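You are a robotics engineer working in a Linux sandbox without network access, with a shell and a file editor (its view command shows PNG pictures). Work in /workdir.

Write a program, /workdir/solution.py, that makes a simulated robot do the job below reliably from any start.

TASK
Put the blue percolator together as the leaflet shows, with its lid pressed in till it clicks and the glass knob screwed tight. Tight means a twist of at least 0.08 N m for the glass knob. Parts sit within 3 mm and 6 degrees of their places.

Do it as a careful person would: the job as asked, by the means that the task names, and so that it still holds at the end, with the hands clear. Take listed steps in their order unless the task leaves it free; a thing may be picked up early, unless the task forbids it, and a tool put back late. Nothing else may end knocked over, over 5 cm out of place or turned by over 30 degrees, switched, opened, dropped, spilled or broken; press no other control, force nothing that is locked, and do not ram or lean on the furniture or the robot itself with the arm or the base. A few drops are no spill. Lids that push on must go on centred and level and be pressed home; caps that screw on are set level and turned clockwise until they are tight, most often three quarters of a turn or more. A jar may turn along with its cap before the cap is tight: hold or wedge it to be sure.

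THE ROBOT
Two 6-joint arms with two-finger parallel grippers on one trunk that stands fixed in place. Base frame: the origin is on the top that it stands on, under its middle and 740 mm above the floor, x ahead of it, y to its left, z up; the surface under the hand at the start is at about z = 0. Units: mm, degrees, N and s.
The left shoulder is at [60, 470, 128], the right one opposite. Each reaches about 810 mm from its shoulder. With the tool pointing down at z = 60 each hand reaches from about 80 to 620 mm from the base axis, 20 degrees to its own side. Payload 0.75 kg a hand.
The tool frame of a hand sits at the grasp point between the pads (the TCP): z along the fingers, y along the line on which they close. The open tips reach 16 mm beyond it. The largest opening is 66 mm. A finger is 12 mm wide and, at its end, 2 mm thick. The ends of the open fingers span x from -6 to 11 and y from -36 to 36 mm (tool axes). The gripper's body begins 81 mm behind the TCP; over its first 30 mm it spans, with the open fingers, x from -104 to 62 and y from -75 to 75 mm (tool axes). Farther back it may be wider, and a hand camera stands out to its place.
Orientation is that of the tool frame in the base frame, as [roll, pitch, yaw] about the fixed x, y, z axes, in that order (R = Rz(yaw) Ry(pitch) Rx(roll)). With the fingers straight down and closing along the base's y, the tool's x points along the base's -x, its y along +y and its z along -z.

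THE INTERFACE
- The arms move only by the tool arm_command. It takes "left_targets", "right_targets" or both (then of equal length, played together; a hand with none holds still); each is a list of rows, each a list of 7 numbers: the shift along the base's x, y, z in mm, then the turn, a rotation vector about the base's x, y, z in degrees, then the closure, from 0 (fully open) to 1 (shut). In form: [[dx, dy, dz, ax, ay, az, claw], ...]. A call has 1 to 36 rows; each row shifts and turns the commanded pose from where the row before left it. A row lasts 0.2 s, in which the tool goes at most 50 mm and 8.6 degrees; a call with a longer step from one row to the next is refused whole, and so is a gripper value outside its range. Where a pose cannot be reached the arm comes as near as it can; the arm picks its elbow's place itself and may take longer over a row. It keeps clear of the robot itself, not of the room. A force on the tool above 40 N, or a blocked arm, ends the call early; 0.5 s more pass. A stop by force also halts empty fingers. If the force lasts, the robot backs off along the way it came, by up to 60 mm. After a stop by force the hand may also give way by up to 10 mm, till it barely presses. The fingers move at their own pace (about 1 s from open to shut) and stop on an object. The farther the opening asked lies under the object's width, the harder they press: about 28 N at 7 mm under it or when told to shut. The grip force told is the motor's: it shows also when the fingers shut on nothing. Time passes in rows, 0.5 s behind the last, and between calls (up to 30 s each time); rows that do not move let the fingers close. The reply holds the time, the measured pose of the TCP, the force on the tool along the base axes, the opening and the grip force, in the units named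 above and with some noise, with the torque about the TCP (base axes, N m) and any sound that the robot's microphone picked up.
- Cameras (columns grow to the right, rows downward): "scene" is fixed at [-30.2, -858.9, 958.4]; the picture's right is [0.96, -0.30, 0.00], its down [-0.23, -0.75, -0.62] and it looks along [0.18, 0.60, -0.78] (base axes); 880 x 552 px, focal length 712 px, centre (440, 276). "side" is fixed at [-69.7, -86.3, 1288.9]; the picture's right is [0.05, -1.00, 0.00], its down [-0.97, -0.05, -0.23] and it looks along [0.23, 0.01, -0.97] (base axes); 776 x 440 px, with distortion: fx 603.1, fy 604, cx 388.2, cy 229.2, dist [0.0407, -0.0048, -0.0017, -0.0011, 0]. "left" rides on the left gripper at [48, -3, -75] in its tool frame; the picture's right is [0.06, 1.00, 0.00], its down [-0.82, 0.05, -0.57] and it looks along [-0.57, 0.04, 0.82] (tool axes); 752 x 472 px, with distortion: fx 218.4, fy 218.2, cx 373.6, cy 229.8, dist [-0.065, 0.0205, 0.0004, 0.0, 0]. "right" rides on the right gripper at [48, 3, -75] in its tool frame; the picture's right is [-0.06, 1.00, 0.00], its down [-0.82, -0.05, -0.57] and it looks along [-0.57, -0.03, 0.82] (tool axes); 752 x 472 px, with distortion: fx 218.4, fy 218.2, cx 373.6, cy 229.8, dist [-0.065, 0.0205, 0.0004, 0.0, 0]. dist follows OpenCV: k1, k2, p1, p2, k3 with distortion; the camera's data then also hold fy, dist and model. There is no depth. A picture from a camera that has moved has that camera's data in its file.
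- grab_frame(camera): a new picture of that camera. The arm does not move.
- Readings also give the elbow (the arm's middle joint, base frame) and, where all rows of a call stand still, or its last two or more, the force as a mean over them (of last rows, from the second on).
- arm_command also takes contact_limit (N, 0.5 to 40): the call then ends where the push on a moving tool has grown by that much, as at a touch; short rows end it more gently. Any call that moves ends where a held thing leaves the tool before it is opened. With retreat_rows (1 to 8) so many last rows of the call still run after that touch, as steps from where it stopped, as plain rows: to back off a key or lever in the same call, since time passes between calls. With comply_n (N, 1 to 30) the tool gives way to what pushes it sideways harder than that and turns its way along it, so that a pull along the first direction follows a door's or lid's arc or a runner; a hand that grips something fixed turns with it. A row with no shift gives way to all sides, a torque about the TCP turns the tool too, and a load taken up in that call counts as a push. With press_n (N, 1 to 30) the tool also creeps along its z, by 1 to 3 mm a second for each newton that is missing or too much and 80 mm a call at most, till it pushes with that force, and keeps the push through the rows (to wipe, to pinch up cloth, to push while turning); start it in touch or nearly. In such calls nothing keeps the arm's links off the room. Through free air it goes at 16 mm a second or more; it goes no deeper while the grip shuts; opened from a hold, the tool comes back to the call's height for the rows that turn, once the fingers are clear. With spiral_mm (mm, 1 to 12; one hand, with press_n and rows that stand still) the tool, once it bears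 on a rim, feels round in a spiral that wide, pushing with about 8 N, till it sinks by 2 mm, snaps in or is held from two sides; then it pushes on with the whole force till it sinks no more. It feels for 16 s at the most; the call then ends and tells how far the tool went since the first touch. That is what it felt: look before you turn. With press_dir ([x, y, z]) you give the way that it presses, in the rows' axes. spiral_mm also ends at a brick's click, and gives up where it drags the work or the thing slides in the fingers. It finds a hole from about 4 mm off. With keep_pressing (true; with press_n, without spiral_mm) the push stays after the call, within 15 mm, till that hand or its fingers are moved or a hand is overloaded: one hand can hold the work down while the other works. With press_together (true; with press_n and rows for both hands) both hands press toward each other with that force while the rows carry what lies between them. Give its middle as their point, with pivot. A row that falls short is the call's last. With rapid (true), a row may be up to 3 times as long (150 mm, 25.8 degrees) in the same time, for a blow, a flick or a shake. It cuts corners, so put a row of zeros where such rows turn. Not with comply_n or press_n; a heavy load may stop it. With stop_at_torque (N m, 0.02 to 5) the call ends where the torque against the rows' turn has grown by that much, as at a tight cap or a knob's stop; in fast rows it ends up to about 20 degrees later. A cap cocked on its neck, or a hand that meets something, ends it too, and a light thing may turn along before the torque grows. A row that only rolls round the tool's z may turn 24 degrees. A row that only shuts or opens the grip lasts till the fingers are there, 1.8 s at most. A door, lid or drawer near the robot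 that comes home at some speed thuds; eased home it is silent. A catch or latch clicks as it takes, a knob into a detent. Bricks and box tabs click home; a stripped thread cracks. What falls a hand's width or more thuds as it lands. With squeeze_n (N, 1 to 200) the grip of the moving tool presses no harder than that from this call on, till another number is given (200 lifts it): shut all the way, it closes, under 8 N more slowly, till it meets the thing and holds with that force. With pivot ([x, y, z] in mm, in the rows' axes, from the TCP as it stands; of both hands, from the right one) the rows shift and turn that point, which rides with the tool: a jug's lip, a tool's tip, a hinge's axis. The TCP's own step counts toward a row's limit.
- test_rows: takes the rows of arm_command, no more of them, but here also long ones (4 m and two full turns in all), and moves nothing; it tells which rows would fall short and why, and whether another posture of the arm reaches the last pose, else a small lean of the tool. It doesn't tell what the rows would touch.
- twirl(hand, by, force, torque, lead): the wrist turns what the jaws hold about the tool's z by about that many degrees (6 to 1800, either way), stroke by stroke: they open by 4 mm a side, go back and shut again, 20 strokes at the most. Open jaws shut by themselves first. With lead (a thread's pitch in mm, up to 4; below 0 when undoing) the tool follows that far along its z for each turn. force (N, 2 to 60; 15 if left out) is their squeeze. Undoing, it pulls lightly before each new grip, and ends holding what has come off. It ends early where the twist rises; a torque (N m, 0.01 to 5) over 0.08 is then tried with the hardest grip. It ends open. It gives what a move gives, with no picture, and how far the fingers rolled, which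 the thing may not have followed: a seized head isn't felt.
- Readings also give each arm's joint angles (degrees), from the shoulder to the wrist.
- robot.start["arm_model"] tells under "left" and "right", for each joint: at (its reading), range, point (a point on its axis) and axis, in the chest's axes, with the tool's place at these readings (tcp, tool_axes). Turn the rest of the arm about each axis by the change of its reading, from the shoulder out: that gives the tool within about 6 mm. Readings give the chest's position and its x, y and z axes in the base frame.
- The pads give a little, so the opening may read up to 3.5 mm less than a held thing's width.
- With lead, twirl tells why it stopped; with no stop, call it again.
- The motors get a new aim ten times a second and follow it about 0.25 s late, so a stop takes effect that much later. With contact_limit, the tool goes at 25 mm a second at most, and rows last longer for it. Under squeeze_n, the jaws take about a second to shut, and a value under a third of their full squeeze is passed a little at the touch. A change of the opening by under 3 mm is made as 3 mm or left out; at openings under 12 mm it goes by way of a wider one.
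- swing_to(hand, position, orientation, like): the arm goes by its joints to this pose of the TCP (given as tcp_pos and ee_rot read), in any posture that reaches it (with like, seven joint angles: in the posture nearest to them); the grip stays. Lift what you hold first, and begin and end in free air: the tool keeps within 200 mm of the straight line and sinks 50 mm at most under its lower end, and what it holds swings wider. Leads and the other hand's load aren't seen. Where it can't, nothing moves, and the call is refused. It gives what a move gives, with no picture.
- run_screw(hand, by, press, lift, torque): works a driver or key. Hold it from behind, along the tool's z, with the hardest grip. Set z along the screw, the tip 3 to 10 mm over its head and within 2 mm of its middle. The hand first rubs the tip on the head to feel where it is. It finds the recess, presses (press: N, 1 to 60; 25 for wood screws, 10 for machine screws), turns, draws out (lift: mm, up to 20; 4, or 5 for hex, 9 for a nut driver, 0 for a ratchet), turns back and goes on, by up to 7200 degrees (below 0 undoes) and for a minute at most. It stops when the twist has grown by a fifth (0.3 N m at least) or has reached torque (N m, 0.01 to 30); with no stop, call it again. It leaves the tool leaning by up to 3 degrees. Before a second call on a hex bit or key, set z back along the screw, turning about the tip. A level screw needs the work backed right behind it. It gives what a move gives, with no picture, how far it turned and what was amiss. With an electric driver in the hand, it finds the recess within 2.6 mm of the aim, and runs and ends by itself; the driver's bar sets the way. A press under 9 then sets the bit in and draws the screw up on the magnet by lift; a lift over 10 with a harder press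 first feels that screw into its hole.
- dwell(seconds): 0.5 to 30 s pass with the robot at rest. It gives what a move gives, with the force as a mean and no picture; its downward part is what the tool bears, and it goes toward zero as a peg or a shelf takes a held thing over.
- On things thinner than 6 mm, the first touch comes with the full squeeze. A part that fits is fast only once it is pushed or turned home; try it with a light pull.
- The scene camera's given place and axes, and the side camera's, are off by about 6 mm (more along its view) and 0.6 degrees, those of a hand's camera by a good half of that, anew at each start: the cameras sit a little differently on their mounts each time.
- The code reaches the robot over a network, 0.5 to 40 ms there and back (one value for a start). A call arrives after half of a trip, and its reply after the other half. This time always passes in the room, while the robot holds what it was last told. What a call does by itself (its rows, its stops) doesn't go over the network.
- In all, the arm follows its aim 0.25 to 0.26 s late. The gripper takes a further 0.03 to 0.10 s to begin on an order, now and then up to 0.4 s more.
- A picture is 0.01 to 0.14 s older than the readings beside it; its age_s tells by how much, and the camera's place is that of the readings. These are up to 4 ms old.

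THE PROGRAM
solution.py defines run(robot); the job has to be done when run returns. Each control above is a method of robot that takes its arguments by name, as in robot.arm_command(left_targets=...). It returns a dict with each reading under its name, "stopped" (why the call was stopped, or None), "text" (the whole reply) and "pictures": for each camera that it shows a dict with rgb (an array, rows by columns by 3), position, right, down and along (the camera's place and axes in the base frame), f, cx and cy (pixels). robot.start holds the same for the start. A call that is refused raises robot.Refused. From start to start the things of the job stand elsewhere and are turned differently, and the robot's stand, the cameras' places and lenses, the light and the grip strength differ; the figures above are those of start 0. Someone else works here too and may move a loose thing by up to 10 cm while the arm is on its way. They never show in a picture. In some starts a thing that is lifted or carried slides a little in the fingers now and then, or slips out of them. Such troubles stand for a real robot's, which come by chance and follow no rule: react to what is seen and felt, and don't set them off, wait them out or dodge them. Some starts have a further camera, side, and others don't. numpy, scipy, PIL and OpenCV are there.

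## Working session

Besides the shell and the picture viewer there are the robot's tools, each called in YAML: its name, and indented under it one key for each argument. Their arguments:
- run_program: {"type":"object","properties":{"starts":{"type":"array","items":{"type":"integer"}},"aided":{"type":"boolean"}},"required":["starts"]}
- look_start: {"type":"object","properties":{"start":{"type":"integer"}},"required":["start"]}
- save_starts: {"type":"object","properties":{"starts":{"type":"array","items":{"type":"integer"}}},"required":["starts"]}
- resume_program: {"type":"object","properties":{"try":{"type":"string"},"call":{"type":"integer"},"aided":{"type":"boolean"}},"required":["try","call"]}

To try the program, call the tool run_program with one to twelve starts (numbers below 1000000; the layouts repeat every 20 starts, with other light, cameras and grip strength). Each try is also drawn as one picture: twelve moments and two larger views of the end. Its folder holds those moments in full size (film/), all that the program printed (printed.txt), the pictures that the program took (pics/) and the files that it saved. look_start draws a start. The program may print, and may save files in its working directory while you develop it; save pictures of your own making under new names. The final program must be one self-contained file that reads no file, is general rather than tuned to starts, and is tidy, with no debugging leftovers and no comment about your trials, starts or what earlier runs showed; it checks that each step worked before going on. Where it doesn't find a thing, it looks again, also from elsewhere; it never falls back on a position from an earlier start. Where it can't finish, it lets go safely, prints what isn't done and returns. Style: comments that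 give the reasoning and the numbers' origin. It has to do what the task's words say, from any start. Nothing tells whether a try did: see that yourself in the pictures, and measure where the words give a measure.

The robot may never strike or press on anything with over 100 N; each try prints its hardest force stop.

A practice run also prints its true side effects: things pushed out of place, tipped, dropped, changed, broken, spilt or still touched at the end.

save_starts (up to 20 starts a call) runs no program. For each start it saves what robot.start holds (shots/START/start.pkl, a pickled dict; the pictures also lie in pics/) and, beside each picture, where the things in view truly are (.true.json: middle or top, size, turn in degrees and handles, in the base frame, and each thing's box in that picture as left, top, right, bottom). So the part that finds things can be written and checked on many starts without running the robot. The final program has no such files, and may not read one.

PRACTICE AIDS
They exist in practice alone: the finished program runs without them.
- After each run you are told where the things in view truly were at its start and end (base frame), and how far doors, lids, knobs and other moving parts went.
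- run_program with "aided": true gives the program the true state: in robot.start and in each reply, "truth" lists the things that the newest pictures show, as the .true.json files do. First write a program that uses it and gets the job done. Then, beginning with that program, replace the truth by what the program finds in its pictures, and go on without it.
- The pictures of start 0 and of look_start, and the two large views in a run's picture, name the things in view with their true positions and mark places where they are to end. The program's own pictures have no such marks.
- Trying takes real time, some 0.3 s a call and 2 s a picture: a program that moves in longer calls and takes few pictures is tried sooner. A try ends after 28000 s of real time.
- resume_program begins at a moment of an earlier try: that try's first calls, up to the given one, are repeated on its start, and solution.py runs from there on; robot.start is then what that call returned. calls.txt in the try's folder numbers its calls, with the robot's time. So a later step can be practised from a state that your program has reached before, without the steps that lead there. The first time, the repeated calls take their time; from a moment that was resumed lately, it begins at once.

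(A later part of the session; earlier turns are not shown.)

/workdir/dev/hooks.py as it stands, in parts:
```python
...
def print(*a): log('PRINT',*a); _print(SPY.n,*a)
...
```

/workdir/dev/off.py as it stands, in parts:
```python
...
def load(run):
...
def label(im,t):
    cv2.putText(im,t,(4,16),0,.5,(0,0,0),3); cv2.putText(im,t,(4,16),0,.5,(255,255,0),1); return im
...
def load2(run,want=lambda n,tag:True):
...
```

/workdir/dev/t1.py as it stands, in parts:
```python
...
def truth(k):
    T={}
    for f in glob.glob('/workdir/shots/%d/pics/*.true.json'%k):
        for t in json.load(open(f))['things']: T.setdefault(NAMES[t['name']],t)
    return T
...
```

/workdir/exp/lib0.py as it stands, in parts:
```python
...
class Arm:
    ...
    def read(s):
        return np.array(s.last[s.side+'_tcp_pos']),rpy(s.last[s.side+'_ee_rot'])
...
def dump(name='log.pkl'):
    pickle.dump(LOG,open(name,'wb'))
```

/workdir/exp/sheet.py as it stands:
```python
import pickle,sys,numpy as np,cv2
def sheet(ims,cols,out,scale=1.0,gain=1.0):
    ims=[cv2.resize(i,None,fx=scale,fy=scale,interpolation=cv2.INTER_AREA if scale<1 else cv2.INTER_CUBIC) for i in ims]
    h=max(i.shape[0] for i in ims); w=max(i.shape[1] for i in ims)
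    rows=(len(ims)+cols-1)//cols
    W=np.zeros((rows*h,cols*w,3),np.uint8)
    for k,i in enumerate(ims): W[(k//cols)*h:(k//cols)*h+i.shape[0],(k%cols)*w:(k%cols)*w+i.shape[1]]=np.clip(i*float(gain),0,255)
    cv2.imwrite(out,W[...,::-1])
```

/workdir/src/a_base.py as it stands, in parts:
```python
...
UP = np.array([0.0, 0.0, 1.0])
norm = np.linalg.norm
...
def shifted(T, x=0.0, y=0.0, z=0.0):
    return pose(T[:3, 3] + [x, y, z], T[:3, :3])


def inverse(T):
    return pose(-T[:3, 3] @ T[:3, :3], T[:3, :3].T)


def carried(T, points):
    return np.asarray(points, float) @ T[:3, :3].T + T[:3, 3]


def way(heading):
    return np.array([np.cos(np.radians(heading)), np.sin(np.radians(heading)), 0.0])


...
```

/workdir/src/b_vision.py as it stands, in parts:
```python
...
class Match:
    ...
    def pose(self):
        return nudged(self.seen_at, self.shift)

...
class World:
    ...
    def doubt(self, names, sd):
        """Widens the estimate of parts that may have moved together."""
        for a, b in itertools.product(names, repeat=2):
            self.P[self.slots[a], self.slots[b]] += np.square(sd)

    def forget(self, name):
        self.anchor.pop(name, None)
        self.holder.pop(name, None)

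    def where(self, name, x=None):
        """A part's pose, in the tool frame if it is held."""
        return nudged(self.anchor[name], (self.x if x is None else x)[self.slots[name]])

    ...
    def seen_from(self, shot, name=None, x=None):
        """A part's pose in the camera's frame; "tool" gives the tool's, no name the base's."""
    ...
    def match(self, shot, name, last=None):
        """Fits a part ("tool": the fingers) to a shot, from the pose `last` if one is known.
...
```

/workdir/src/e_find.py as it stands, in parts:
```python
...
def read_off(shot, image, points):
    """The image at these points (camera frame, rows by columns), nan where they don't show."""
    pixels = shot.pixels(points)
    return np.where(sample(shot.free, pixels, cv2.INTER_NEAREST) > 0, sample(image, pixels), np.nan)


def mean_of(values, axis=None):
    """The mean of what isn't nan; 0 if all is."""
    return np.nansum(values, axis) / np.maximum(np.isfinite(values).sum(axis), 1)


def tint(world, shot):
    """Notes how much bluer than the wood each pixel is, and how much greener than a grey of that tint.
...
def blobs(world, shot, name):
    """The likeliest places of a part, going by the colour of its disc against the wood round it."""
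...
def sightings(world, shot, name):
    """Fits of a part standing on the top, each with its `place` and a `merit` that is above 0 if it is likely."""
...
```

```bash
cd /workdir && cat runs/016_start1/log.txt | cut -c1-230 | grep -v '^ *[0-9]*   look *$' | sed -n '151,$p'
```

```text
 581   look plate 0.58/122/s8 
 586   look plate 0.57/96/s1 | hand [ 3.5  0.1 28.1] lean [ 1.2 -0.3] gap 18.7 {plate [432.0, 186.0] t0 y47 z35.0}
 586 fit left plate -71.5183096223069
 589   look plate 0.53/96/s0 basket 0.85/117/s0 stem 0.72/74/s1 pot 0.83/79/s0 lid 0.73/166/s0 | hand [ 3.8  0.1 28. ] lean [ 1.1 -0.2] gap 18.7 {plate [229.0, -21.0] t1 y13 z155.0}
 592   look plate 0.68/96/s2 ~basket 0.70/27/s9 pot 0.93/116/s1 lid 0.82/88/s0 | hand [ 3.9  0.1 27.4] lean [ 1. -0.] gap 18.7 {plate [217.0, 16.0] t3 y13 z140.0}
 610   approach 18 calls [-0.3 -0.2  1. ] drag 3.6
 618   lower True 8 calls [ 0.1  0.7 -0.1] F 2.6 drag 3.2
 621   lower True 3 calls [ 0.6 -0.5 -0.3] F 3.2 drag 3.0
 628   lower False 7 calls [ 0.2  0.6 -6.9] F 8.5 drag 3.3
 631 sits_well left plate
 633   look plate 0.69/110/s0 ~basket 0.71/13/s1 stem 0.61/51/s1 pot 0.91/141/s1 lid 0.88/82/s0 
 633   seat True [ -0.5  -0.2 116.2] lean 0.3 {plate [216.0, 18.0] t0 y12 z116.0} {pot [218.0, 18.0] t0 y-13 z0.0}
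 633 add lid
 633 pick right lid 0
 638   look lid 0.68/166/s10 pot 0.83/51/s8 
 641   look lid 0.63/153/s6 pot 0.73/51/s22 
 644   approach 3 calls [-0.7 -0.7 -0.7] drag 3.6
 646   lower True 2 calls [ 0.1 -1.2 -0.1] F 4.4 drag 4.1
 649   lower True 3 calls [ 0.6 -0.1  0.2] F 3.8 drag 3.9
 651   look lid 0.63/150/s4 pot 0.63/51/s24 
 656   look lid 0.73/128/s1 pot 0.76/51/s15 | hand [ 3.8  0.1 37.2] lean [ 0.7 -0.4] gap 32.6 {lid [47.0, -139.0] t0 y-171 z35.0}
 656 fit right lid 147.71579007832236
 659   look lid 0.69/128/s0 ~plate 0.79/38/s3 ~pot 0.79/49/s3 | hand [ 4.   0.1 37. ] lean [ 0.8 -0.5] gap 32.6 {lid [176.0, 42.0] t3 y-72 z142.0}
 659 PRINT Setback: the pot isn't where it was.
 659 recover
 681   look lid 0.65/128/s0 | hand [ 3.9  0.1 37.1] lean [ 0.9 -0.4] gap 32.6 {lid [232.0, -627.0] t1 y56 z285.0}
 684   look lid 0.63/127/s1 knob 0.60/53/s6 | hand [ 3.9  0.1 36.9] lean [ 1.2 -0.3] gap 32.6 {lid [288.0, -525.0] t1 y85 z286.0}
 687   look lid 0.62/128/s0 knob 0.73/32/s2 | hand [ 3.9  0.1 37. ] lean [ 1.1 -0.3] gap 32.6 {lid [264.0, -354.0] t1 y170 z280.0}
 690   look lid 0.60/128/s0 | hand [ 3.9  0.1 37. ] lean [ 1.  -0.4] gap 32.6 {lid [263.0, -356.0] t2 y-150 z281.0}
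 693   look lid 0.59/128/s0 | hand [ 3.9  0.1 37. ] lean [ 1.  -0.4] gap 32.6 {lid [328.0, -210.0] t1 y-135 z279.0}
 696   look lid 0.69/128/s0 | hand [ 3.8  0.1 37.1] lean [ 1.2 -0.4] gap 32.6 {lid [70.0, -238.0] t2 y-90 z285.0}
 713   look lid 0.57/127/s0 | hand [ 3.9  0.1 37. ] lean [ 1.  -0.2] gap 32.6 {lid [219.0, -726.0] t2 y41 z281.0}
 716   look lid 0.68/128/s0 knob 0.53/53/s8 | hand [ 3.8  0.1 37. ] lean [ 1.  -0.4] gap 32.6 {lid [288.0, -407.0] t0 y115 z284.0}
 719   look lid 0.63/128/s0 | hand [ 3.8  0.1 37. ] lean [ 1.  -0.4] gap 32.6 {lid [410.0, -373.0] t1 y155 z281.0}
 722   look lid 0.64/128/s0 | hand [ 3.8  0.1 37. ] lean [ 1.1 -0.4] gap 32.6 {lid [228.0, -310.0] t2 y-135 z283.0}
 725   look lid 0.67/128/s6 | hand [ 3.6  0.1 36.7] lean [-0.6 -0.2] gap 32.6 {lid [67.0, -90.0] t1 y-130 z275.0}
 745   look lid 0.65/128/s4 | hand [ 3.8  0.1 36.9] lean [ 0.9 -0.2] gap 32.6 {lid [230.0, -630.0] t1 y55 z282.0}
 748   look lid 0.63/127/s0 knob 0.66/53/s10 | hand [ 3.8  0.1 36.8] lean [ 1.3 -0.1] gap 32.6 {lid [290.0, -525.0] t1 y85 z283.0}
 751   look lid 0.62/128/s0 knob 0.70/41/s1 | hand [ 3.8  0.1 36.9] lean [ 1.2 -0.2] gap 32.6 {lid [262.0, -355.0] t1 y170 z284.0}
 754   look lid 0.60/128/s0 | hand [ 3.8  0.1 37. ] lean [ 1.1 -0.2] gap 32.6 {lid [264.0, -355.0] t1 y-150 z281.0}
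 757   look lid 0.61/126/s6 | hand [ 3.6  0.1 36.5] lean [-0.6 -0.1] gap 32.6 {lid [328.0, -210.0] t1 y-134 z281.0}
 760   look lid 0.69/128/s5 | hand [ 3.8  0.1 36.9] lean [ 1.  -0.2] gap 32.6 {lid [69.0, -240.0] t2 y-90 z280.0}
 760 PRINT Stopped: can't find the pot.
 760 recover
 760 put_down right lid None
 763   look lid 0.67/128/s0 | hand [ 3.9  0.1 37. ] lean [ 1.  -0.2] gap 32.6 {lid [56.0, -242.0] t0 y-127 z32.0}
 769   approach 6 calls [ 0.4 -1.4 -0.3] drag 4.4
 775   lower False 6 calls [  1.   -2.  -12.8] F 14.9 drag 3.9
 780   look lid 0.61/154/s2 
 781 PRINT Not done: the lid isn't in place; the knob isn't in place.
```

```bash
cd /workdir && cat runs/016_start2/log.txt | cut -c1-230 | grep -v '^ *[0-9]*   look *$' | sed -n '1,175p' | sed -n '/add plate/,$p' | head -110
```

```text
 175 add plate
 175 pick left plate 0
 179   look plate 0.69/138/s1 pot 0.62/43/s8 
 182   look plate 0.61/126/s1 ~pot 0.59/23/s7 
 184   approach 2 calls [ 0.2  0.2 -1. ] drag 3.0
 187   lower True 3 calls [-0.1  0.2 -0.3] F 4.0 drag 3.0
 189   lower True 2 calls [ 0.2  0.2 -0.1] F 4.5 drag 3.5
 191   look plate 0.66/121/s2 ~pot 0.65/13/s6 
 196   look plate 0.66/95/s1 ~pot 0.65/32/s5 | hand [ 4.1  0.  27.5] lean [-0.4  1.4] gap 18.9 {plate [335.0, 255.0] t0 y-147 z35.0}
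 196 fit left plate -65.45383693992264
 199   look plate 0.56/95/s1 basket 0.81/122/s0 stem 0.58/74/s4 pot 0.94/72/s0 | hand [ 4.3  0.  27.5] lean [0.1 1.4] gap 18.9 {plate [261.0, 36.0] t2 y171 z153.0}
 202   look plate 0.55/94/s2 basket 0.90/34/s1 pot 0.91/108/s2 | hand [ 4.4  0.  27. ] lean [-0.3  1.1] gap 18.9 {plate [246.0, 73.0] t2 y170 z143.0}
 242   approach 40 calls [-0.1  1.2  0. ] drag 3.0
 251   lower True 9 calls [-0.  -0.6 -0.3] F 2.0 drag 2.4
 254   lower True 3 calls [-0.2 -0.6 -0.7] F 2.4 drag 2.5
 259   lower False 5 calls [-0.4  0.6 -7.2] F 8.8 drag 3.5
 263 sits_well left plate
 265   look plate 0.66/117/s1 ~basket 0.80/15/s0 stem 0.64/54/s1 pot 0.93/141/s1 
 265   seat True [  1.   -0.  116.7] lean 1.3 {plate [245.0, 74.0] t0 y170 z116.0} {pot [243.0, 73.0] t0 y-130 z0.0}
 265 add lid
 265 pick right lid -18
 268    !! None right hand out of reach, approached as far as the arm can: row 11 (row 11: joint 5 at its end (1 is at the shoulder); short by 39.0 mm and 1.0 degrees)
 270   look lid 0.69/166/s2 knob 0.70/53/s0 
 273   look lid 0.75/150/s3 knob 0.58/65/s4 
 277   approach 4 calls [ 0.2 -0.3 -0.3] drag 4.7
 279   lower True 2 calls [ 0.4  0.  -0.3] F 4.9 drag 4.7
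 281   lower True 2 calls [ 0.5  0.  -0.5] F 3.4 drag 4.5
 283   look lid 0.80/148/s1 knob 0.59/44/s12 
 288   look lid 0.77/130/s0 knob 0.62/64/s1 | hand [-2.5 -0.2 39. ] lean [17.2 -0.1] gap 33.0 {lid [218.0, -279.0] t0 y-125 z35.0}
 288 fit right lid -48.41182308984517
 289    !! None right hand out of reach, approached as far as the arm can: row 9 (row 9: joint 5 at its end (1 is at the shoulder); short by 5.0 mm and 3.0 degrees)
 291   look lid 0.74/130/s0 knob 0.76/53/s1 | hand [-2.5 -0.2 38.9] lean [17.1 -0.2] gap 33.0 {lid [267.0, -261.0] t2 y-136 z306.0}
 291 PRINT Setback: the pot isn't where it was.
 291 recover
 292    !! None right hand out of reach, approached as far as the arm can: row 1 (row 1: joint 5 at its end (1 is at the shoulder); short by 42.0 mm and 4.0 degrees)
 296    !! None right hand out of reach, approached as far as the arm can: row 1 (row 1: joint 5 at its end (1 is at the shoulder); short by 40.0 mm and 2.0 degrees)
 300    !! None right hand out of reach, approached as far as the arm can: row 1 (row 1: joint 5 at its end (1 is at the shoulder); short by 40.0 mm and 2.0 degrees)
 304    !! None right hand out of reach, approached as far as the arm can: row 1 (row 1: joint 5 at its end (1 is at the shoulder); short by 43.0 mm and 2.0 degrees)
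 308    !! None right hand out of reach, approached as far as the arm can: row 1 (row 1: joint 5 at its end (1 is at the shoulder); short by 38.0 mm and 1.0 degrees)
 313    !! None right hand out of reach, approached as far as the arm can: row 7 (row 7: joint 5 at its end (1 is at the shoulder); short by 12.0 mm and 0.0 degrees)
 316   look lid 0.78/130/s0 | hand [-2.5 -0.2 38.9] lean [17.2 -0.1] gap 33.0 {lid [141.0, -379.0] t39 y-165 z284.0}
 317    !! None right hand out of reach, approached as far as the arm can: row 4 (row 4: joint 5 at its end (1 is at the shoulder); short by 5.0 mm and 6.0 degrees)
 319   look lid 0.71/130/s0 knob 0.63/64/s1 | hand [-2.6 -0.2 38.9] lean [17.  -0.1] gap 33.0 {lid [137.0, -347.0] t56 y168 z293.0}
 322   look lid 0.73/130/s1 knob 0.73/62/s3 | hand [-2.6 -0.2 39. ] lean [17.1 -0.3] gap 33.0 {lid [176.0, -253.0] t39 y-145 z245.0}
 325   look lid 0.67/130/s1 knob 0.73/53/s1 | hand [-2.6 -0.2 38.9] lean [17.5 -0.3] gap 33.0 {lid [202.0, -303.0] t39 y-117 z246.0}
 326    !! None right hand out of reach, approached as far as the arm can: row 6 (row 6: joint 5 at its end (1 is at the shoulder); short by 7.0 mm and 0.0 degrees)
 328   look lid 0.64/130/s2 | hand [-2.1 -0.2 39.1] lean [17.  -0.1] gap 33.0 {lid [345.0, -106.0] t53 y-124 z261.0}
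 329    !! None right hand out of reach, approached as far as the arm can: row 11 (row 11: joint 5 at its end (1 is at the shoulder); short by 19.0 mm and 5.0 degrees)
 331   look lid 0.77/130/s0 | hand [-2.  -0.2 39.2] lean [17.  0.] gap 33.0 {lid [95.0, -147.0] t68 y-99 z279.0}
 331 found knob [-6.7 -3.8] pot [-2.5 -0.5] stem [-4.5 -1.5] basket [-4.5 -0.5] plate [-4.5 -1.5] handle [231.0] leaflet [ 484. -480.] {pot [243.0, 73.0] t0 y-130 z0.0}
 331 fit right lid -48.40114100589274
 334   look lid 0.75/130/s1 | hand [-1.9 -0.2 39.4] lean [17.7  0.1] gap 33.0 {lid [317.0, 101.0] t110 y-11 z186.0}
 334 PRINT Setback: the pot isn't where it was.
 334 recover
 335    !! None right hand out of reach, approached as far as the arm can: row 22 (row 22: joint 4 at its end (1 is at the shoulder); short by 30.0 mm and 4.0 degrees)
 339    !! None right hand out of reach, approached as far as the arm can: row 1 (row 1: joint 4 at its end (1 is at the shoulder); short by 9.0 mm and 6.0 degrees)
 343    !! None right hand out of reach, approached as far as the arm can: row 1 (row 1: joint 4 at its end (1 is at the shoulder); short by 9.0 mm and 6.0 degrees)
 347    !! None right hand out of reach, approached as far as the arm can: row 1 (row 1: the arm can't take that pose from this posture; short by 3.0 mm and 7.0 degrees)
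 351    !! None right hand out of reach, approached as far as the arm can: row 1 (row 1: joint 4 at its end (1 is at the shoulder); short by 4.0 mm and 3.0 degrees)
 356    !! None right hand out of reach, approached as far as the arm can: row 1 (row 1: joint 4 at its end (1 is at the shoulder); short by 8.0 mm and 6.0 degrees)
 359   look lid 0.72/129/s0 | hand [-1.8 -0.2 39.4] lean [17.5  0.3] gap 33.0 {lid [373.0, -152.0] t105 y-41 z272.0}
 360    !! None right hand out of reach, approached as far as the arm can: row 10 (row 10: joint 5 at its end (1 is at the shoulder); short by 8.0 mm and 8.0 degrees)
 361    !! None right hand out of reach, approached as far as the arm can: row 1 (row 1: joint 5 at its end (1 is at the shoulder); short by 12.0 mm and 5.0 degrees)
 363   look lid 0.65/128/s0 | hand [-1.8 -0.2 39.5] lean [17.3  0.3] gap 33.0 {lid [308.0, -140.0] t99 y-118 z262.0}
 366   look lid 0.77/129/s13 | hand [-0.7 -0.2 39.8] lean [16.  0.] gap 32.4 {lid [286.0, -149.0] t45 y-125 z240.0}
 369   look lid 0.70/128/s2 | hand [-0.4 -0.2 39.9] lean [15.5 -0.3] gap 32.4 {lid [265.0, -245.0] t42 y-112 z236.0}
 372   look lid 0.70/129/s0 | hand [-0.2 -0.2 39.9] lean [15.6 -0.3] gap 32.4 {lid [317.0, -146.0] t46 y-88 z235.0}
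 375   look ~lid 0.67/131/s34 lid 0.68/131/s1 | hand [ 2.6 -0.2 40.5] lean [11.2 -0.2] gap 32.1 {lid [40.0, -218.0] t57 y-46 z229.0}
 375 found pot [-2.5 -0.9] stem [-4.5 -1.9] basket [-4.5 -0.9] plate [-4.5 -1.9] handle [231.0] leaflet [ 484. -480.] {pot [243.0, 73.0] t0 y-130 z0.0}
 375 fit right lid -63.41906736860898
 376    !! None right hand out of reach, approached as far as the arm can: row 23 (row 23: joint 5 at its end (1 is at the shoulder); short by 5.0 mm and 2.0 degrees)
 378   look lid 0.63/131/s2 ~pot 0.97/45/s0 | hand [ 2.7 -0.2 40.6] lean [11.4  0.3] gap 32.1 {lid [195.0, -52.0] t83 y-119 z244.0}
 378 PRINT Setback: the pot isn't where it was.
 378 recover
 399   look lid 0.70/130/s14 | hand [ 3.3 -0.2 40.4] lean [9.  0.3] gap 32.1 {lid [221.0, -647.0] t84 y162 z302.0}
 402   look lid 0.67/129/s2 | hand [ 3.5 -0.2 40.5] lean [8.1 0.4] gap 32.1 {lid [285.0, -536.0] t58 y142 z256.0}
 405   look lid 0.69/130/s1 | hand [ 3.7 -0.2 40.8] lean [7.8 0.3] gap 32.1 {lid [288.0, -334.0] t86 y104 z275.0}
 406    !! None right hand out of reach, approached as far as the arm can: row 14 (row 14: the arm can't take that pose from this posture; short by 1.0 mm and 6.0 degrees)
 408   look lid 0.76/130/s0 | hand [ 3.8 -0.2 40.9] lean [7.7 0.2] gap 32.1 {lid [290.0, -319.0] t95 y104 z290.0}
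 409    !! None right hand out of reach, approached as far as the arm can: row 13 (row 13: the arm can't take that pose from this posture; short by 3.0 mm and 2.0 degrees)
 411   look lid 0.75/130/s0 | hand [ 3.8 -0.2 41. ] lean [7.5 0.2] gap 32.1 {lid [322.0, -233.0] t88 y131 z316.0}
 415   look lid 0.72/130/s1 | hand [ 4.  -0.2 41.1] lean [7.3 0.3] gap 32.1 {lid [18.0, -260.0] t72 y-115 z256.0}
 420    !! None right hand out of reach, approached as far as the arm can: row 18 (row 18: joint 5 at its end (1 is at the shoulder); short by 6.0 mm and 6.0 degrees)
 424    !! None right hand out of reach, approached as far as the arm can: row 11 (row 11: joint 6 at its end (1 is at the shoulder); short by 7.0 mm and 5.0 degrees)
 425    !! None right hand out of reach, approached as far as the arm can: row 4 (row 4: joint 6 at its end (1 is at the shoulder); short by 22.0 mm and 0.0 degrees)
 429    !! None right hand out of reach, approached as far as the arm can: row 1 (row 1: joint 6 at its end (1 is at the shoulder); short by 16.0 mm and 8.0 degrees)
 434    !! None right hand out of reach, approached as far as the arm can: row 1 (row 1: joint 6 at its end (1 is at the shoulder); short by 17.0 mm and 8.0 degrees)
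 435    !! None right hand out of reach, approached as far as the arm can: row 3 (row 3: joint 6 at its end (1 is at the shoulder); short by 5.0 mm and 3.0 degrees)
 437   look lid 0.44/130/s7 | hand [ 4.8 -0.2 40.8] lean [6.  0.3] gap 32.1 {lid [361.0, -450.0] t74 y-31 z285.0}
 439    !! None right hand out of reach, approached as far as the arm can: row 1 (row 1: joint 5 at its end (1 is at the shoulder); short by 6.0 mm and 4.0 degrees)
 441   look lid 0.79/131/s3 | hand [ 5.3 -0.2 40.9] lean [5.2 0. ] gap 32.1 {lid [399.0, -245.0] t155 y102 z365.0}
 442    !! None right hand out of reach, approached as far as the arm can: row 6 (row 6: joint 4 at its end (1 is at the shoulder); short by 8.0 mm and 7.0 degrees)
 445   look lid 0.75/131/s0 | hand [ 5.5 -0.2 40.9] lean [ 5. -0.] gap 32.1 {lid [495.0, -210.0] t149 y116 z312.0}
 446    !! None right hand out of reach, approached as far as the arm can: row 6 (row 6: joint 5 at its end (1 is at the shoulder); short by 11.0 mm and 6.0 degrees)
 447    !! None right hand out of reach, approached as far as the arm can: row 4 (row 4: joint 2 at its end (1 is at the shoulder); short by 16.0 mm and 1.0 degrees)
 449   look lid 0.77/131/s0 | hand [ 5.5 -0.2 40.9] lean [ 4.9 -0.1] gap 32.1 {lid [522.0, -180.0] t133 y86 z342.0}
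 450    !! None right hand out of reach, approached as far as the arm can: row 7 (row 7: joint 4 at its end (1 is at the shoulder); short by 4.0 mm and 5.0 degrees)
 453   look lid 0.77/131/s0 | hand [ 5.6 -0.1 40.9] lean [ 4.9 -0.1] gap 32.1 {lid [475.0, 4.0] t167 y110 z325.0}
 454    !! stopped in row 2 (right hand): the force on the tool passed its limit at 40 N (the readings are from after the stop); the commanded pose is now the measured one right hand out of reach, approached as far as the arm can:
 454 PRINT Setback: the right arm stopped: stopped in row 2 (right hand): the force on the tool passed its limit at 40 N (the readings are from after the stop); the commanded pose is now the measured one.
 454 recover
 455    !! None right hand out of reach, approached as far as the arm can: row 4 (row 4: joint 5 at its end (1 is at the shoulder); short by 23.0 mm and 2.0 degrees)
 456    !! None right hand out of reach, approached as far as the arm can: row 4 (row 4: joint 2 at its end (1 is at the shoulder); short by 6.0 mm and 0.0 degrees)
 460    !! stopped in row 2 (right hand): the force on the tool passed its limit at 52 N (the readings are from after the stop); the commanded pose is now the measured one stopped in row 2 (right hand): the force on the tool passe
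 460 PRINT Setback: the right arm stopped: stopped in row 2 (right hand): the force on the tool passed its limit at 52 N (the readings are from after the stop); the commanded pose is now the measured one.
 460 recover
 461    !! None right hand out of reach, approached as far as the arm can: row 22 (row 22: joint 5 at its end (1 is at the shoulder); short by 12.0 mm and 7.0 degrees)
 462    !! None right hand out of reach, approached as far as the arm can: row 16 (row 16: joint 6 at its end (1 is at the shoulder); short by 22.0 mm and 1.0 degrees)
 466    !! None right hand out of reach, approached as far as the arm can: row 1 (row 1: joint 6 at its end (1 is at the shoulder); short by 14.0 mm and 7.0 degrees)
 470    !! None right hand out of reach, approached as far as the arm can: row 1 (row 1: joint 6 at its end (1 is at the shoulder); short by 14.0 mm and 7.0 degrees)
```

```bash
cd /workdir && cat > dev/c.py <<'EOF'
# print calls a..b of a run: rows' sum, reading change, force
import sys,glob,pickle,numpy as np
np.set_printoptions(precision=1,suppress=True,linewidth=220)
run=sorted(glob.glob('/workdir/runs/'+sys.argv[1]+'*'))[-1]; C=pickle.load(open(run+'/calls.pkl','rb'))[0]; a,b=int(sys.argv[2]),int(sys.argv[3])
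for n,name,kw,r in C:
    if a<=n<=b and name=='arm_command':
        s='left' if 'left_targets' in kw else 'right'; R=np.array(kw[s+'_targets'])
        print(n,s[0],len(R),R[:,:6].sum(0),'->',np.array(r[s+'_tcp_pos']),np.array(r[s+'_ee_rot']),'q',np.array(r[s+'_joint angles'])[[0,1,3,4,5,6]],'F',np.array(r[s+'_ft_force']),'g',r[s+'_finger_gap'],r['stopped'] or '')
EOF
python3 dev/c.py 016_start2 197 243; python3 - <<'EOF'
import pickle
s=pickle.load(open('/workdir/shots/2/start.pkl','rb'))
for side in ('left','right'):
    print(side,[(j['range']) for j in s['arm_model'][side]['joints']] if 'joints' in s['arm_model'][side] else s['arm_model'][side])
C=pickle.load(open('/workdir/runs/016_start2/calls.pkl','rb'))[0]
for n in (268,289): print({k:v for k,v in C[n-1][3].items() if k!='truth'})
EOF
```

```text
197 l 17 [ -79.8 -214.5  115.4    0.6   -1.3  -42.8] -> [259.7  33.9 184.6] [-178.5    1.2  116.8] q [64.8 23.8 65.1  1.5 89.9  1.5] F [ 2.3 -4.5  3.1] g 18.9 
198 l 1 [0. 0. 0. 0. 0. 0.] -> [259.9  33.7 184.1] [-178.5    1.3  116.8] q [64.8 23.8 65.2  1.5 89.7  1.5] F [ 1.1 -4.7  3.7] g 18.9 
200 l 1 [-17.2  37.2  -1.6   0.8  -0.1   0.1] -> [245.3  69.  175.7] [-178.9   -0.5  116.8] q [64.7 16.9 77.4  1.1 86.2  1.4] F [  4.4 -11.2   2.6] g 18.9 
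201 l 1 [0. 0. 0. 0. 0. 0.] -> [244.8  70.1 173.8] [-179.    -0.7  116.8] q [64.7 16.8 77.9  1.  86.   1.4] F [  5.6 -13.2   2.6] g 18.9 
203 l 1 [-1.4  0.7 -1.4 -1.4  0.   0. ] -> [243.6  71.2 173.4] [-178.8    0.5  116.8] q [64.7 15.7 79.6  1.2 84.2  1.4] F [  5.4 -11.3   2.1] g 18.9 
204 l 1 [-0.6 -0.3 -1.1  0.   0.   0. ] -> [243.5  70.9 171.8] [-178.7    0.7  116.8] q [64.7 15.6 80.   1.3 83.7  1.4] F [  4.5 -10.3   2.1] g 18.9 
205 l 1 [-0.5 -0.2  0.   0.   0.   0. ] -> [243.5  70.9 171.8] [-178.7    0.7  116.8] q [64.7 15.6 80.   1.3 83.7  1.4] F [  5.1 -11.1   1.6] g 18.9 
206 l 1 [-0.5 -0.2  0.   0.   0.   0. ] -> [242.9  71.3 172.4] [-178.7    0.7  116.8] q [64.8 15.5 80.   1.3 83.7  1.4] F [  5.4 -10.5   1.6] g 18.9 
207 l 1 [ 0.2 -0.5  0.   0.   0.   0. ] -> [242.8  71.2 172.4] [-178.7    0.7  116.8] q [64.8 15.5 80.   1.3 83.7  1.5] F [ 4.3 -8.   1.5] g 18.9 
208 l 1 [ 0.2 -0.5  0.   0.   0.   0. ] -> [242.8  71.2 172.4] [-178.7    0.7  116.8] q [64.8 15.5 80.   1.3 83.7  1.5] F [ 3.6 -8.6  0.2] g 18.9 
209 l 1 [ 0.2 -0.5  0.   0.   0.   0. ] -> [242.8  71.2 172.4] [-178.7    0.7  116.8] q [64.8 15.5 80.   1.3 83.7  1.5] F [ 2.4 -4.1 -2. ] g 18.9 
210 l 1 [ 0.2 -0.5  0.   0.   0.   0. ] -> [242.8  71.2 172.4] [-178.7    0.7  116.8] q [64.8 15.5 80.   1.3 83.7  1.5] F [-0.5  1.3 -3.2] g 18.9 
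211 l 1 [ 0.2 -0.5  0.   0.   0.   0. ] -> [242.8  71.2 172.4] [-178.7    0.7  116.8] q [64.8 15.5 80.   1.3 83.7  1.5] F [-0.6  1.3 -2.4] g 18.9 
212 l 1 [ 0.2 -0.5  0.   0.   0.   0. ] -> [242.8  71.2 172.4] [-178.7    0.7  116.8] q [64.8 15.5 80.   1.3 83.7  1.5] F [-0.6  1.  -3.6] g 18.9 
213 l 1 [ 0.2 -0.5  0.   0.   0.   0. ] -> [243.4  69.7 174.1] [-178.7    1.   116.8] q [64.8 15.5 79.7  1.3 83.7  1.5] F [-1.7  3.8 -3.4] g 18.9 
214 l 1 [-0.5  1.  -1.6  0.   0.   0. ] -> [243.4  69.7 174.2] [-178.7    1.   116.8] q [64.8 15.5 79.7  1.3 83.7  1.5] F [ 1.3 -3.3  0.1] g 18.9 
215 l 1 [-0.5  1.  -1.7  0.   0.   0. ] -> [243.1  70.5 170.8] [-178.7    0.9  116.8] q [64.8 15.5 80.3  1.3 83.2  1.5] F [ 5.3 -9.7  1.4] g 18.9 
216 l 1 [-0.2  0.5  0.   0.   0.   0. ] -> [243.1  70.5 170.8] [-178.7    0.9  116.8] q [64.8 15.5 80.3  1.3 83.2  1.5] F [ 3.6 -6.6  1.5] g 18.9 
217 l 1 [-0.2  0.5  0.   0.   0.   0. ] -> [242.6  71.1 169.1] [-178.7    0.7  116.8] q [64.8 15.5 80.7  1.3 83.1  1.5] F [  6.  -11.1   1.6] g 18.9 
218 l 1 [ 0.2 -0.5  2.4  0.   0.   0. ] -> [242.4  71.4 169.2] [-178.7    0.6  116.8] q [64.8 15.5 80.6  1.3 83.2  1.5] F [-0.2  0.3 -5.9] g 18.9 
219 l 1 [ 0.3 -0.6  2.3  0.   0.   0. ] -> [242.6  71.1 172. ] [-178.7    0.7  116.8] q [64.8 15.5 80.1  1.3 83.6  1.5] F [ 0.9  0.3 -5.3] g 18.9 
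220 l 1 [ 0.2 -0.5  0.   0.   0.   0. ] -> [242.6  71.1 172. ] [-178.7    0.7  116.8] q [64.8 15.5 80.1  1.3 83.6  1.5] F [-0.5 -1.  -4.1] g 18.9 
221 l 1 [ 0.2 -0.5  0.   0.   0.   0. ] -> [243.   70.4 173.6] [-178.7    0.9  116.8] q [64.8 15.5 79.8  1.3 83.8  1.5] F [-0.5  1.5 -4.6] g 18.9 
222 l 1 [-0.2  0.5 -1.2  0.   0.   0. ] -> [243.   70.3 173.6] [-178.7    0.9  116.8] q [64.8 15.5 79.8  1.3 83.8  1.5] F [ 1.1 -2.7 -2.1] g 18.9 
223 l 1 [-0.2  0.5 -1.2  0.   0.   0. ] -> [243.1  70.  173.6] [-178.7    1.   116.8] q [64.8 15.5 79.8  1.3 83.7  1.5] F [ 4.2 -9.3  3. ] g 18.9 
224 l 1 [-0.3  0.7 -1.2  0.   0.   0. ] -> [243.2  70.2 172.8] [-178.7    1.   116.8] q [64.8 15.5 79.9  1.3 83.6  1.5] F [ 4.1 -8.7  2.6] g 18.9 
225 l 1 [-0.3  0.6  0.   0.   0.   0. ] -> [242.4  70.8 171.5] [-178.7    0.8  116.8] q [64.8 15.5 80.2  1.3 83.5  1.5] F [  6.1 -10.9   2.6] g 18.9 
226 l 1 [0.5 0.2 0.  0.  0.  0. ] -> [242.4  70.8 171.2] [-178.7    0.8  116.8] q [64.8 15.5 80.3  1.3 83.4  1.5] F [ 6.1 -9.9  0.4] g 18.9 
227 l 1 [0.5 0.2 0.  0.  0.  0. ] -> [242.5  71.  170.4] [-178.7    0.7  116.8] q [64.8 15.5 80.4  1.3 83.3  1.5] F [  4.8 -11.7   1.8] g 18.9 
228 l 1 [ 0.2 -0.5  0.   0.   0.   0. ] -> [242.5  71.  170.4] [-178.7    0.7  116.8] q [64.8 15.5 80.4  1.3 83.3  1.5] F [ 2.6 -4.7 -1.3] g 18.9 
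229 l 1 [ 0.2 -0.5  0.   0.   0.   0. ] -> [242.5  71.  170.4] [-178.7    0.7  116.8] q [64.8 15.5 80.4  1.3 83.3  1.5] F [ 2.6 -5.8 -1.9] g 18.9 
230 l 1 [ 0.2 -0.5  0.   0.   0.   0. ] -> [242.5  71.  170.4] [-178.7    0.7  116.8] q [64.8 15.5 80.4  1.3 83.3  1.5] F [ 2.  -5.1 -0.2] g 18.9 
231 l 1 [ 0.2 -0.5  0.   0.   0.   0. ] -> [242.5  71.  170.4] [-178.7    0.7  116.8] q [64.8 15.5 80.4  1.3 83.3  1.5] F [-0.3  1.4 -3.8] g 18.9 
232 l 1 [ 0.2 -0.5  0.   0.   0.   0. ] -> [243.1  70.1 171.5] [-178.7    1.   116.8] q [64.8 15.5 80.2  1.3 83.3  1.5] F [-0.7  2.9 -4.3] g 18.9 
233 l 1 [-0.3  0.6  0.   0.   0.   0. ] -> [243.1  70.  171.6] [-178.7    1.   116.8] q [64.8 15.5 80.1  1.3 83.3  1.5] F [ 1.8 -1.6 -1.5] g 18.9 
234 l 1 [-0.3  0.7  0.   0.   0.   0. ] -> [243.1  70.  171.6] [-178.7    1.   116.8] q [64.8 15.5 80.1  1.3 83.3  1.5] F [ 2.7 -5.9  0. ] g 18.9 
235 l 1 [-0.3  0.7  0.   0.   0.   0. ] -> [243.1  70.  171.6] [-178.7    1.   116.8] q [64.8 15.5 80.1  1.3 83.3  1.5] F [ 3.8 -8.9  0.2] g 18.9 
236 l 1 [-0.3  0.7  0.   0.   0.   0. ] -> [242.4  71.4 170. ] [-178.7    0.7  116.8] q [64.8 15.5 80.5  1.3 83.3  1.5] F [  5.7 -11.9   1.4] g 18.9 
237 l 1 [ 0.3 -0.6  0.   0.   0.   0. ] -> [242.4  71.5 169.9] [-178.7    0.6  116.8] q [64.8 15.5 80.5  1.3 83.3  1.5] F [ 3.4 -7.8 -0.4] g 18.9 
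238 l 1 [ 0.3 -0.7  0.   0.   0.   0. ] -> [242.4  71.5 169.8] [-178.7    0.6  116.8] q [64.8 15.5 80.6  1.3 83.3  1.5] F [ 0.3 -1.2 -3.3] g 18.9 
239 l 1 [ 0.3 -0.7  0.   0.   0.   0. ] -> [242.4  71.5 169.8] [-178.7    0.6  116.8] q [64.8 15.5 80.6  1.3 83.3  1.5] F [-0.2  0.2 -3.8] g 18.9 
240 l 1 [ 0.3 -0.7  0.   0.   0.   0. ] -> [242.6  71.1 170.7] [-178.7    0.8  116.8] q [64.8 15.5 80.4  1.3 83.3  1.5] F [-1.1  2.1 -3. ] g 18.9 
241 l 1 [ 0.2 -0.5  0.   0.   0.   0. ] -> [242.6  71.1 170.7] [-178.7    0.8  116.8] q [64.8 15.5 80.4  1.3 83.3  1.5] F [-1.2  2.8 -2.9] g 18.9 
242 l 1 [ 0.2 -0.5  0.   0.   0.   0. ] -> [242.9  69.8 172.1] [-178.7    1.1  116.8] q [64.8 15.5 80.1  1.3 83.3  1.5] F [-2.3  3.6 -4.7] g 18.9 
243 l 1 [0.1 1.  0.  0.  0.  0. ] -> [242.9  69.8 172.1] [-178.7    1.1  116.8] q [64.8 15.5 80.1  1.3 83.3  1.5] F [-1.6  3.5 -3.4] g 18.9 
left {'at': [39.41, 2.47, 0.0, 80.68, -0.02, 97.68, 39.17], 'range': [[-175.0, 175.0], [-104.0, 70.0], [0.0, 0.0], [2.0, 178.0], [-175.0, 175.0], [-105.0, 126.0], [-175.0, 175.0]], 'point': [[60.0, 470.0, -48.0], [60.0, 470.0, 0.0], [60.0, 470.0, 0.0], [115.9, 424.0, 297.2], [269.4, 298.0, 321.0], [346.1, 234.9, 333.0], [344.9, 235.9, 228.2]], 'axis': [[0.0, 0.0, -1.0], [0.6348, 0.7726, 0.0], [0.0, 0.0, 0.0], [0.6348, 0.7726, 0.0], [-0.7671, 0.6303, -0.1193], [0.6348, 0.7727, 0.0004], [0.0109, -0.0095, 0.9999]], 'slides': [False, False, False, False, False, False, False], 'tcp': [344.0, 236.8, 133.2], 'tool_axes': [[-0.9999, 0.0032, 0.0102], [0.0033, 1.0, 0.0094], [-0.0101, 0.0095, -0.9999]]}
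right {'at': [53.17, 24.88, 0.0, 48.74, 0.2, 107.26, 52.84], 'range': [[-175.0, 175.0], [-104.0, 70.0], [0.0, 0.0], [2.0, 178.0], [-175.0, 175.0], [-105.0, 126.0], [-175.0, 175.0]], 'point': [[60.0, -470.0, -48.0], [60.0, -470.0, 0.0], [60.0, -470.0, 0.0], [168.0, -325.7, 247.1], [283.0, -172.2, 303.6], [340.6, -95.4, 331.8], [339.3, -96.4, 227.0]], 'axis': [[0.0, 0.0, 1.0], [-0.8004, 0.5994, 0.0], [0.0, 0.0, 0.0], [-0.8004, 0.5994, 0.0], [0.5751, 0.7679, 0.2821], [-0.801, 0.5986, 0.0033], [-0.0118, -0.0102, -0.9999]], 'slides': [False, False, False, False, False, False, False], 'tcp': [338.3, -97.4, 132.1], 'tool_axes': [[-0.9999, -0.0059, 0.011], [-0.006, 0.9999, -0.0102], [-0.011, -0.0102, -0.9999]]}
{'stopped': None, 'text': "t: 257.1\nleft_tcp_pos: [304.7, 468.3, 329.9]\nleft_ee_rot: [-177.1, 0.5, -178.5]\nleft_ft_force: [5.8, -0.4, 5.5]\nleft_wrist_torque: [0.05, 0.26, 0.01]\nleft_finger_gap: 43.8\nleft_grasp_force: 0.0\nleft_joint angles: [-1.9, -18.8, 0.0, 89.7, 3.0, 108.7, 0.5]\nleft_elbow: [20.1, 468.9, 431.0]\nright_tcp_pos: [326.7, -249.2, 347.1]\nright_ee_rot: [172.8, -9.2, -138.8]\nright_ft_force: [-8.5, -6.8, -11.8]\nright_wrist_torque: [0.75, -0.92, -0.1]\nright_finger_gap: 57.9\nright_grasp_force: 0.0\nright_joint angles: [35.9, 9.5, 0.0, 55.1, 7.8, 125.0, -0.8]\nright_elbow: [148.1, -406.1, 414.0]\nright hand out of reach, approached as far as the arm can: row 11 (row 11: joint 5 at its end (1 is at the shoulder); short by 39.0 mm and 1.0 degrees)\nright joints allow a turn about the tool's z of: [170.0, -170.0]\nchest position: [-0.1, -0.1, 128.0]\nchest axes: [[1.0, 0.0, 0.0], [0.0, 1.0, 0.0], [0.0, 0.0, 1.0]]", 't': 257.1, 'left_tcp_pos': [304.7, 468.3, 329.9], 'left_ee_rot': [-177.1, 0.5, -178.5], 'left_ft_force': [5.8, -0.4, 5.5], 'left_wrist_torque':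 [0.05, 0.26, 0.01], 'left_finger_gap': 43.8, 'left_grasp_force': 0.0, 'left_joint angles': [-1.9, -18.8, 0.0, 89.7, 3.0, 108.7, 0.5], 'left_elbow': [20.1, 468.9, 431.0], 'right_tcp_pos': [326.7, -249.2, 347.1], 'right_ee_rot': [172.8, -9.2, -138.8], 'right_ft_force': [-8.5, -6.8, -11.8], 'right_wrist_torque': [0.75, -0.92, -0.1], 'right_finger_gap': 57.9, 'right_grasp_force': 0.0, 'right_joint angles': [35.9, 9.5, 0.0, 55.1, 7.8, 125.0, -0.8], 'right_elbow': [148.1, -406.1, 414.0], 'right hand out of reach, approached as far as the arm can': 'row 11 (row 11: joint 5 at its end (1 is at the shoulder); short by 39.0 mm and 1.0 degrees)', "right joints allow a turn about the tool's z of": [170.0, -170.0], 'chest position': [-0.1, -0.1, 128.0], 'chest axes': [[1.0, 0.0, 0.0], [0.0, 1.0, 0.0], [0.0, 0.0, 1.0]]}
{'stopped': None, 'text': "t: 274.5\nleft_tcp_pos: [304.7, 468.3, 329.9]\nleft_ee_rot: [-177.1, 0.5, -178.5]\nleft_ft_force: [5.9, -0.3, 5.7]\nleft_wrist_torque: [0.04, 0.26, 0.0]\nleft_finger_gap: 43.8\nleft_grasp_force: 0.0\nleft_joint angles: [-1.9, -18.8, 0.0, 89.7, 3.0, 108.7, 0.5]\nleft_elbow: [20.1, 468.9, 431.0]\nright_tcp_pos: [266.8, -253.3, 346.7]\nright_ee_rot: [172.2, -13.3, -136.5]\nright_ft_force: [-5.3, -5.4, -7.5]\nright_wrist_torque: [0.25, -0.35, -0.08]\nright_finger_gap: 33.0\nright_grasp_force: 33.1\nright_joint angles: [41.5, 1.4, 0.0, 66.5, 9.0, 125.4, 3.2]\nright_elbow: [109.9, -426.0, 425.9]\nright hand out of reach, approached as far as the arm can: row 9 (row 9: joint 5 at its end (1 is at the shoulder); short by 5.0 mm and 3.0 degrees)\nright joints allow a turn about the tool's z of: [170.0, -170.0]\nchest position: [-0.1, -0.1, 128.0]\nchest axes: [[1.0, 0.0, 0.0], [0.0, 1.0, 0.0], [0.0, 0.0, 1.0]]", 't': 274.5, 'left_tcp_pos': [304.7, 468.3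, 329.9], 'left_ee_rot': [-177.1, 0.5, -178.5], 'left_ft_force': [5.9, -0.3, 5.7], 'left_wrist_torque': [0.04, 0.26, 0.0], 'left_finger_gap': 43.8, 'left_grasp_force': 0.0, 'left_joint angles': [-1.9, -18.8, 0.0, 89.7, 3.0, 108.7, 0.5], 'left_elbow': [20.1, 468.9, 431.0], 'right_tcp_pos': [266.8, -253.3, 346.7], 'right_ee_rot': [172.2, -13.3, -136.5], 'right_ft_force': [-5.3, -5.4, -7.5], 'right_wrist_torque': [0.25, -0.35, -0.08], 'right_finger_gap': 33.0, 'right_grasp_force': 33.1, 'right_joint angles': [41.5, 1.4, 0.0, 66.5, 9.0, 125.4, 3.2], 'right_elbow': [109.9, -426.0, 425.9], 'right hand out of reach, approached as far as the arm can': 'row 9 (row 9: joint 5 at its end (1 is at the shoulder); short by 5.0 mm and 3.0 degrees)', "right joints allow a turn about the tool's z of": [170.0, -170.0], 'chest position': [-0.1, -0.1, 128.0], 'chest axes': [[1.0, 0.0, 0.0], [0.0, 1.0, 0.0], [0.0, 0.0, 1.0]]}
```

```bash
cd /workdir
cat > dev/t10.py <<'EOF'
exec(open('/workdir/dev/off.py').read())
run=sys.argv[1]; S=load2(run,lambda n,tag:n>36); rng=np.random.default_rng(1); out=[]
import copy
for s in S[:60]:
    W=s.W; tint(W,s)
    for name in list(W.anchor):
        if W.holder[name] or norm(W.seen_from(s,name)[:3,3])>550: continue
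        m=W.match(s,name)
        if m.count: out.append((1,name,m.share,m.count,m.reach,m.surprise,m.whole))
        for wide in (0,1):
            V=copy.deepcopy(W); d=way(rng.uniform(0,360))*rng.uniform(25,90)
            grp=[name] if V.where(name)[2,3]<2 and name!='pot' else [n for n in V.anchor if not V.holder[n] and (n=='pot' or V.where(n)[2,3]>2)]
            for n in grp: V.anchor[n]=shifted(V.anchor[n],*d[:2])
            if wide: V.doubt(grp,[6,6,0,0,0,0])
            m=V.match(s,name)
            if m.count: out.append((0,name,m.share,m.count,m.reach,m.surprise,m.whole))
pickle.dump(out,open('/workdir/tmp/m_%s.pkl'%run,'wb'))
EOF
(python3 dev/t10.py 016_start0 && python3 dev/t10.py 016_start1) & (python3 dev/t10.py 016_start7 && python3 dev/t10.py 016_start2); wait; python3 - <<'EOF'
import pickle,glob,numpy as np
O=sum((pickle.load(open(f,'rb')) for f in glob.glob('/workdir/tmp/m_*.pkl')),[])
for t in (0,1):
    A=np.array([o[2:] for o in O if o[0]==t]); print('true' if t else 'false',len(A))
    for lo,hi in ((12,20),(20,30),(30,45),(45,70),(70,110),(110,300)):
        for r0,r1 in ((0,3),(3,100)):
            B=A[(A[:,1]>=lo)&(A[:,1]<hi)&(A[:,2]>=r0)&(A[:,2]<r1)]
            if len(B): print('  count',lo,hi,'reach',r0,len(B),np.round(np.percentile(B[:,0],[1,5,25,50,75,90,97,100]),2))
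print([(o[1],round(o[2],2),o[3],round(o[4],1),round(o[5])) for o in O if o[0]==0 and o[2]>.38 and o[3]>28])
EOF
```

```text
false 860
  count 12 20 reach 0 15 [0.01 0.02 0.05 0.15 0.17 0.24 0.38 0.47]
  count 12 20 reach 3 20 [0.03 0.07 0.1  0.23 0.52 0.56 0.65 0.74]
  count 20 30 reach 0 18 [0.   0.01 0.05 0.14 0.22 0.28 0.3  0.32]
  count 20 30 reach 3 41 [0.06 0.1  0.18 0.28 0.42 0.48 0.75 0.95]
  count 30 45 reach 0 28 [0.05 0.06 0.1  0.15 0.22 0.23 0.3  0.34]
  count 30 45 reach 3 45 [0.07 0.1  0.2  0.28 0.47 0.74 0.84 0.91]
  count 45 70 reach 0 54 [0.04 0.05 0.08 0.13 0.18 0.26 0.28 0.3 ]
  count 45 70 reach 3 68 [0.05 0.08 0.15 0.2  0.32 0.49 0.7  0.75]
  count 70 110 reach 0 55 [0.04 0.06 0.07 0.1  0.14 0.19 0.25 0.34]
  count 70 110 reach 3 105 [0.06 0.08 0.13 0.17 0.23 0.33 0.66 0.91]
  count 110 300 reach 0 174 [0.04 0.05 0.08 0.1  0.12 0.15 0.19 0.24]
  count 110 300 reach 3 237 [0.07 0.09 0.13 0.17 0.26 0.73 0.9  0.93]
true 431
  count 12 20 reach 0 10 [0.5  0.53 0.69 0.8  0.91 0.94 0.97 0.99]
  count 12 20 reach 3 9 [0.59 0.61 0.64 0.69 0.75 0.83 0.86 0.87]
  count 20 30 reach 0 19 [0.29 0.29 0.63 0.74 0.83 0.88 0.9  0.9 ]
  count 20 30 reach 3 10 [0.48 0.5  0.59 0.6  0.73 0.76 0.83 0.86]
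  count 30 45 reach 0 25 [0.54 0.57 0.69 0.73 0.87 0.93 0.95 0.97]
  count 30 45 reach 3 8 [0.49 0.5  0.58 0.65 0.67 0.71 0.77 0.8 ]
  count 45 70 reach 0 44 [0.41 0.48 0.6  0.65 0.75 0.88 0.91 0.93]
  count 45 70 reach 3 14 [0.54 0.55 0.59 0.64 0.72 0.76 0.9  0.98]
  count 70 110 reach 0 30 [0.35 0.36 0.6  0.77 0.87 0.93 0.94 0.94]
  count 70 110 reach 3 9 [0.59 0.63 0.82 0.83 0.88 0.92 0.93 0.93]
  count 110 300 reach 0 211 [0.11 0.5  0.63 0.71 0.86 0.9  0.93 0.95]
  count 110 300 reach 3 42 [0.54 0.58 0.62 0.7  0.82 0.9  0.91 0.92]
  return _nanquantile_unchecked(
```

```bash
cd /workdir && cat > dev/t11.py <<'EOF'
exec(open('/workdir/dev/off.py').read())
run=sys.argv[1]; S=load2(run,lambda n,tag:int(sys.argv[2])<=n<=int(sys.argv[3])); ims=[]
for s in S:
    W=s.W; tint(W,s)
    for n in list(W.anchor):
        if not W.holder[n] and (n=='pot' or W.where(n)[2,3]>2): W.forget(n)
    p=np.r_[s.truth['pot']['centre'][:2],0]; T=W.seen_from(s)
    pts=carried(T@pose(p),[[k*way(a)+135*UP for a in range(0,360,20)] for k in (10,31,39,45)]); v=read_off(s,s.blue,pts)
    B=blobs(W,s,'pot'); F=sightings(W,s,'pot')
    print(s.n,s.side,'cam',np.round(inverse(T)[:3,3]-p),'blue',np.round(mean_of(v,1),2),np.isfinite(v).sum(),'blobs',[np.round(b-p)[:2] for b in B],[(np.round(f.place-p)[:2],round(f.share,2),round(f.whole,2)) for f in F])
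    ims.append(label(s.rgb[::-1,::-1].copy(),str(s.n)))
sheet(ims[:9],3,'/workdir/tmp/a.png',scale=.7)
EOF
python3 dev/t11.py 016_start1 659 712
```

```text
659 right cam [-12.  -3. 258.] blue [0.34 0.73 0.82 0.62] 55 blobs [array([-31.,   0.])] []
665 left cam [ 22. 380. 394.] blue [0.   0.   0.51 0.17] 7 blobs [] []
668 left cam [115. 254. 393.] blue [0. 0. 0. 0.] 0 blobs [] []
671 left cam [-31.  86. 384.] blue [0.16 0.6  0.95 0.59] 66 blobs [] []
674 left cam [-40. 302. 395.] blue [0.18 0.57 0.54 0.55] 64 blobs [array([-5., 94.])] []
677 left cam [-193.  258.  394.] blue [0.19 0.62 0.55 0.43] 72 blobs [array([-68.,  68.])] []
681 right cam [   5. -603.  395.] blue [0. 0. 0. 0.] 0 blobs [array([  18., -641.]), array([  10., -810.]), array([ -63., -678.])] []
684 right cam [  39. -506.  395.] blue [0. 0. 0. 0.] 0 blobs [array([  30., -589.]), array([  88., -516.])] []
687 right cam [  -1. -393.  391.] blue [0.   0.2  0.4  0.69] 16 blobs [array([  55., -271.]), array([  62., -411.]), array([ -11., -103.]), array([ 216., -213.]), array([ 158., -257.])] []
690 right cam [  21. -416.  393.] blue [0. 0. 0. 0.] 0 blobs [array([   8., -371.]), array([  81., -400.])] []
693 right cam [  96. -275.  391.] blue [0. 0. 0. 0.] 0 blobs [array([101., -79.]), array([ 101., -233.]), array([ 175., -240.])] []
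696 right cam [-129. -292.  396.] blue [0.18 0.75 0.48 0.19] 56 blobs [array([-193., -289.]), array([-46., -76.]), array([-112., -208.])] []
700 left cam [171. 395. 394.] blue [0. 0. 0. 0.] 0 blobs [array([ 53., 123.])] []
703 left cam [ 91. 200. 390.] blue [0.21 0.55 0.7  0.54] 72 blobs [] []
706 left cam [-83. 273. 394.] blue [0. 0. 0. 0.] 0 blobs [] []
709 left cam [-235.  179.  397.] blue [0.12 0.6  0.71 0.44] 72 blobs [array([-73.,  49.])] []
```

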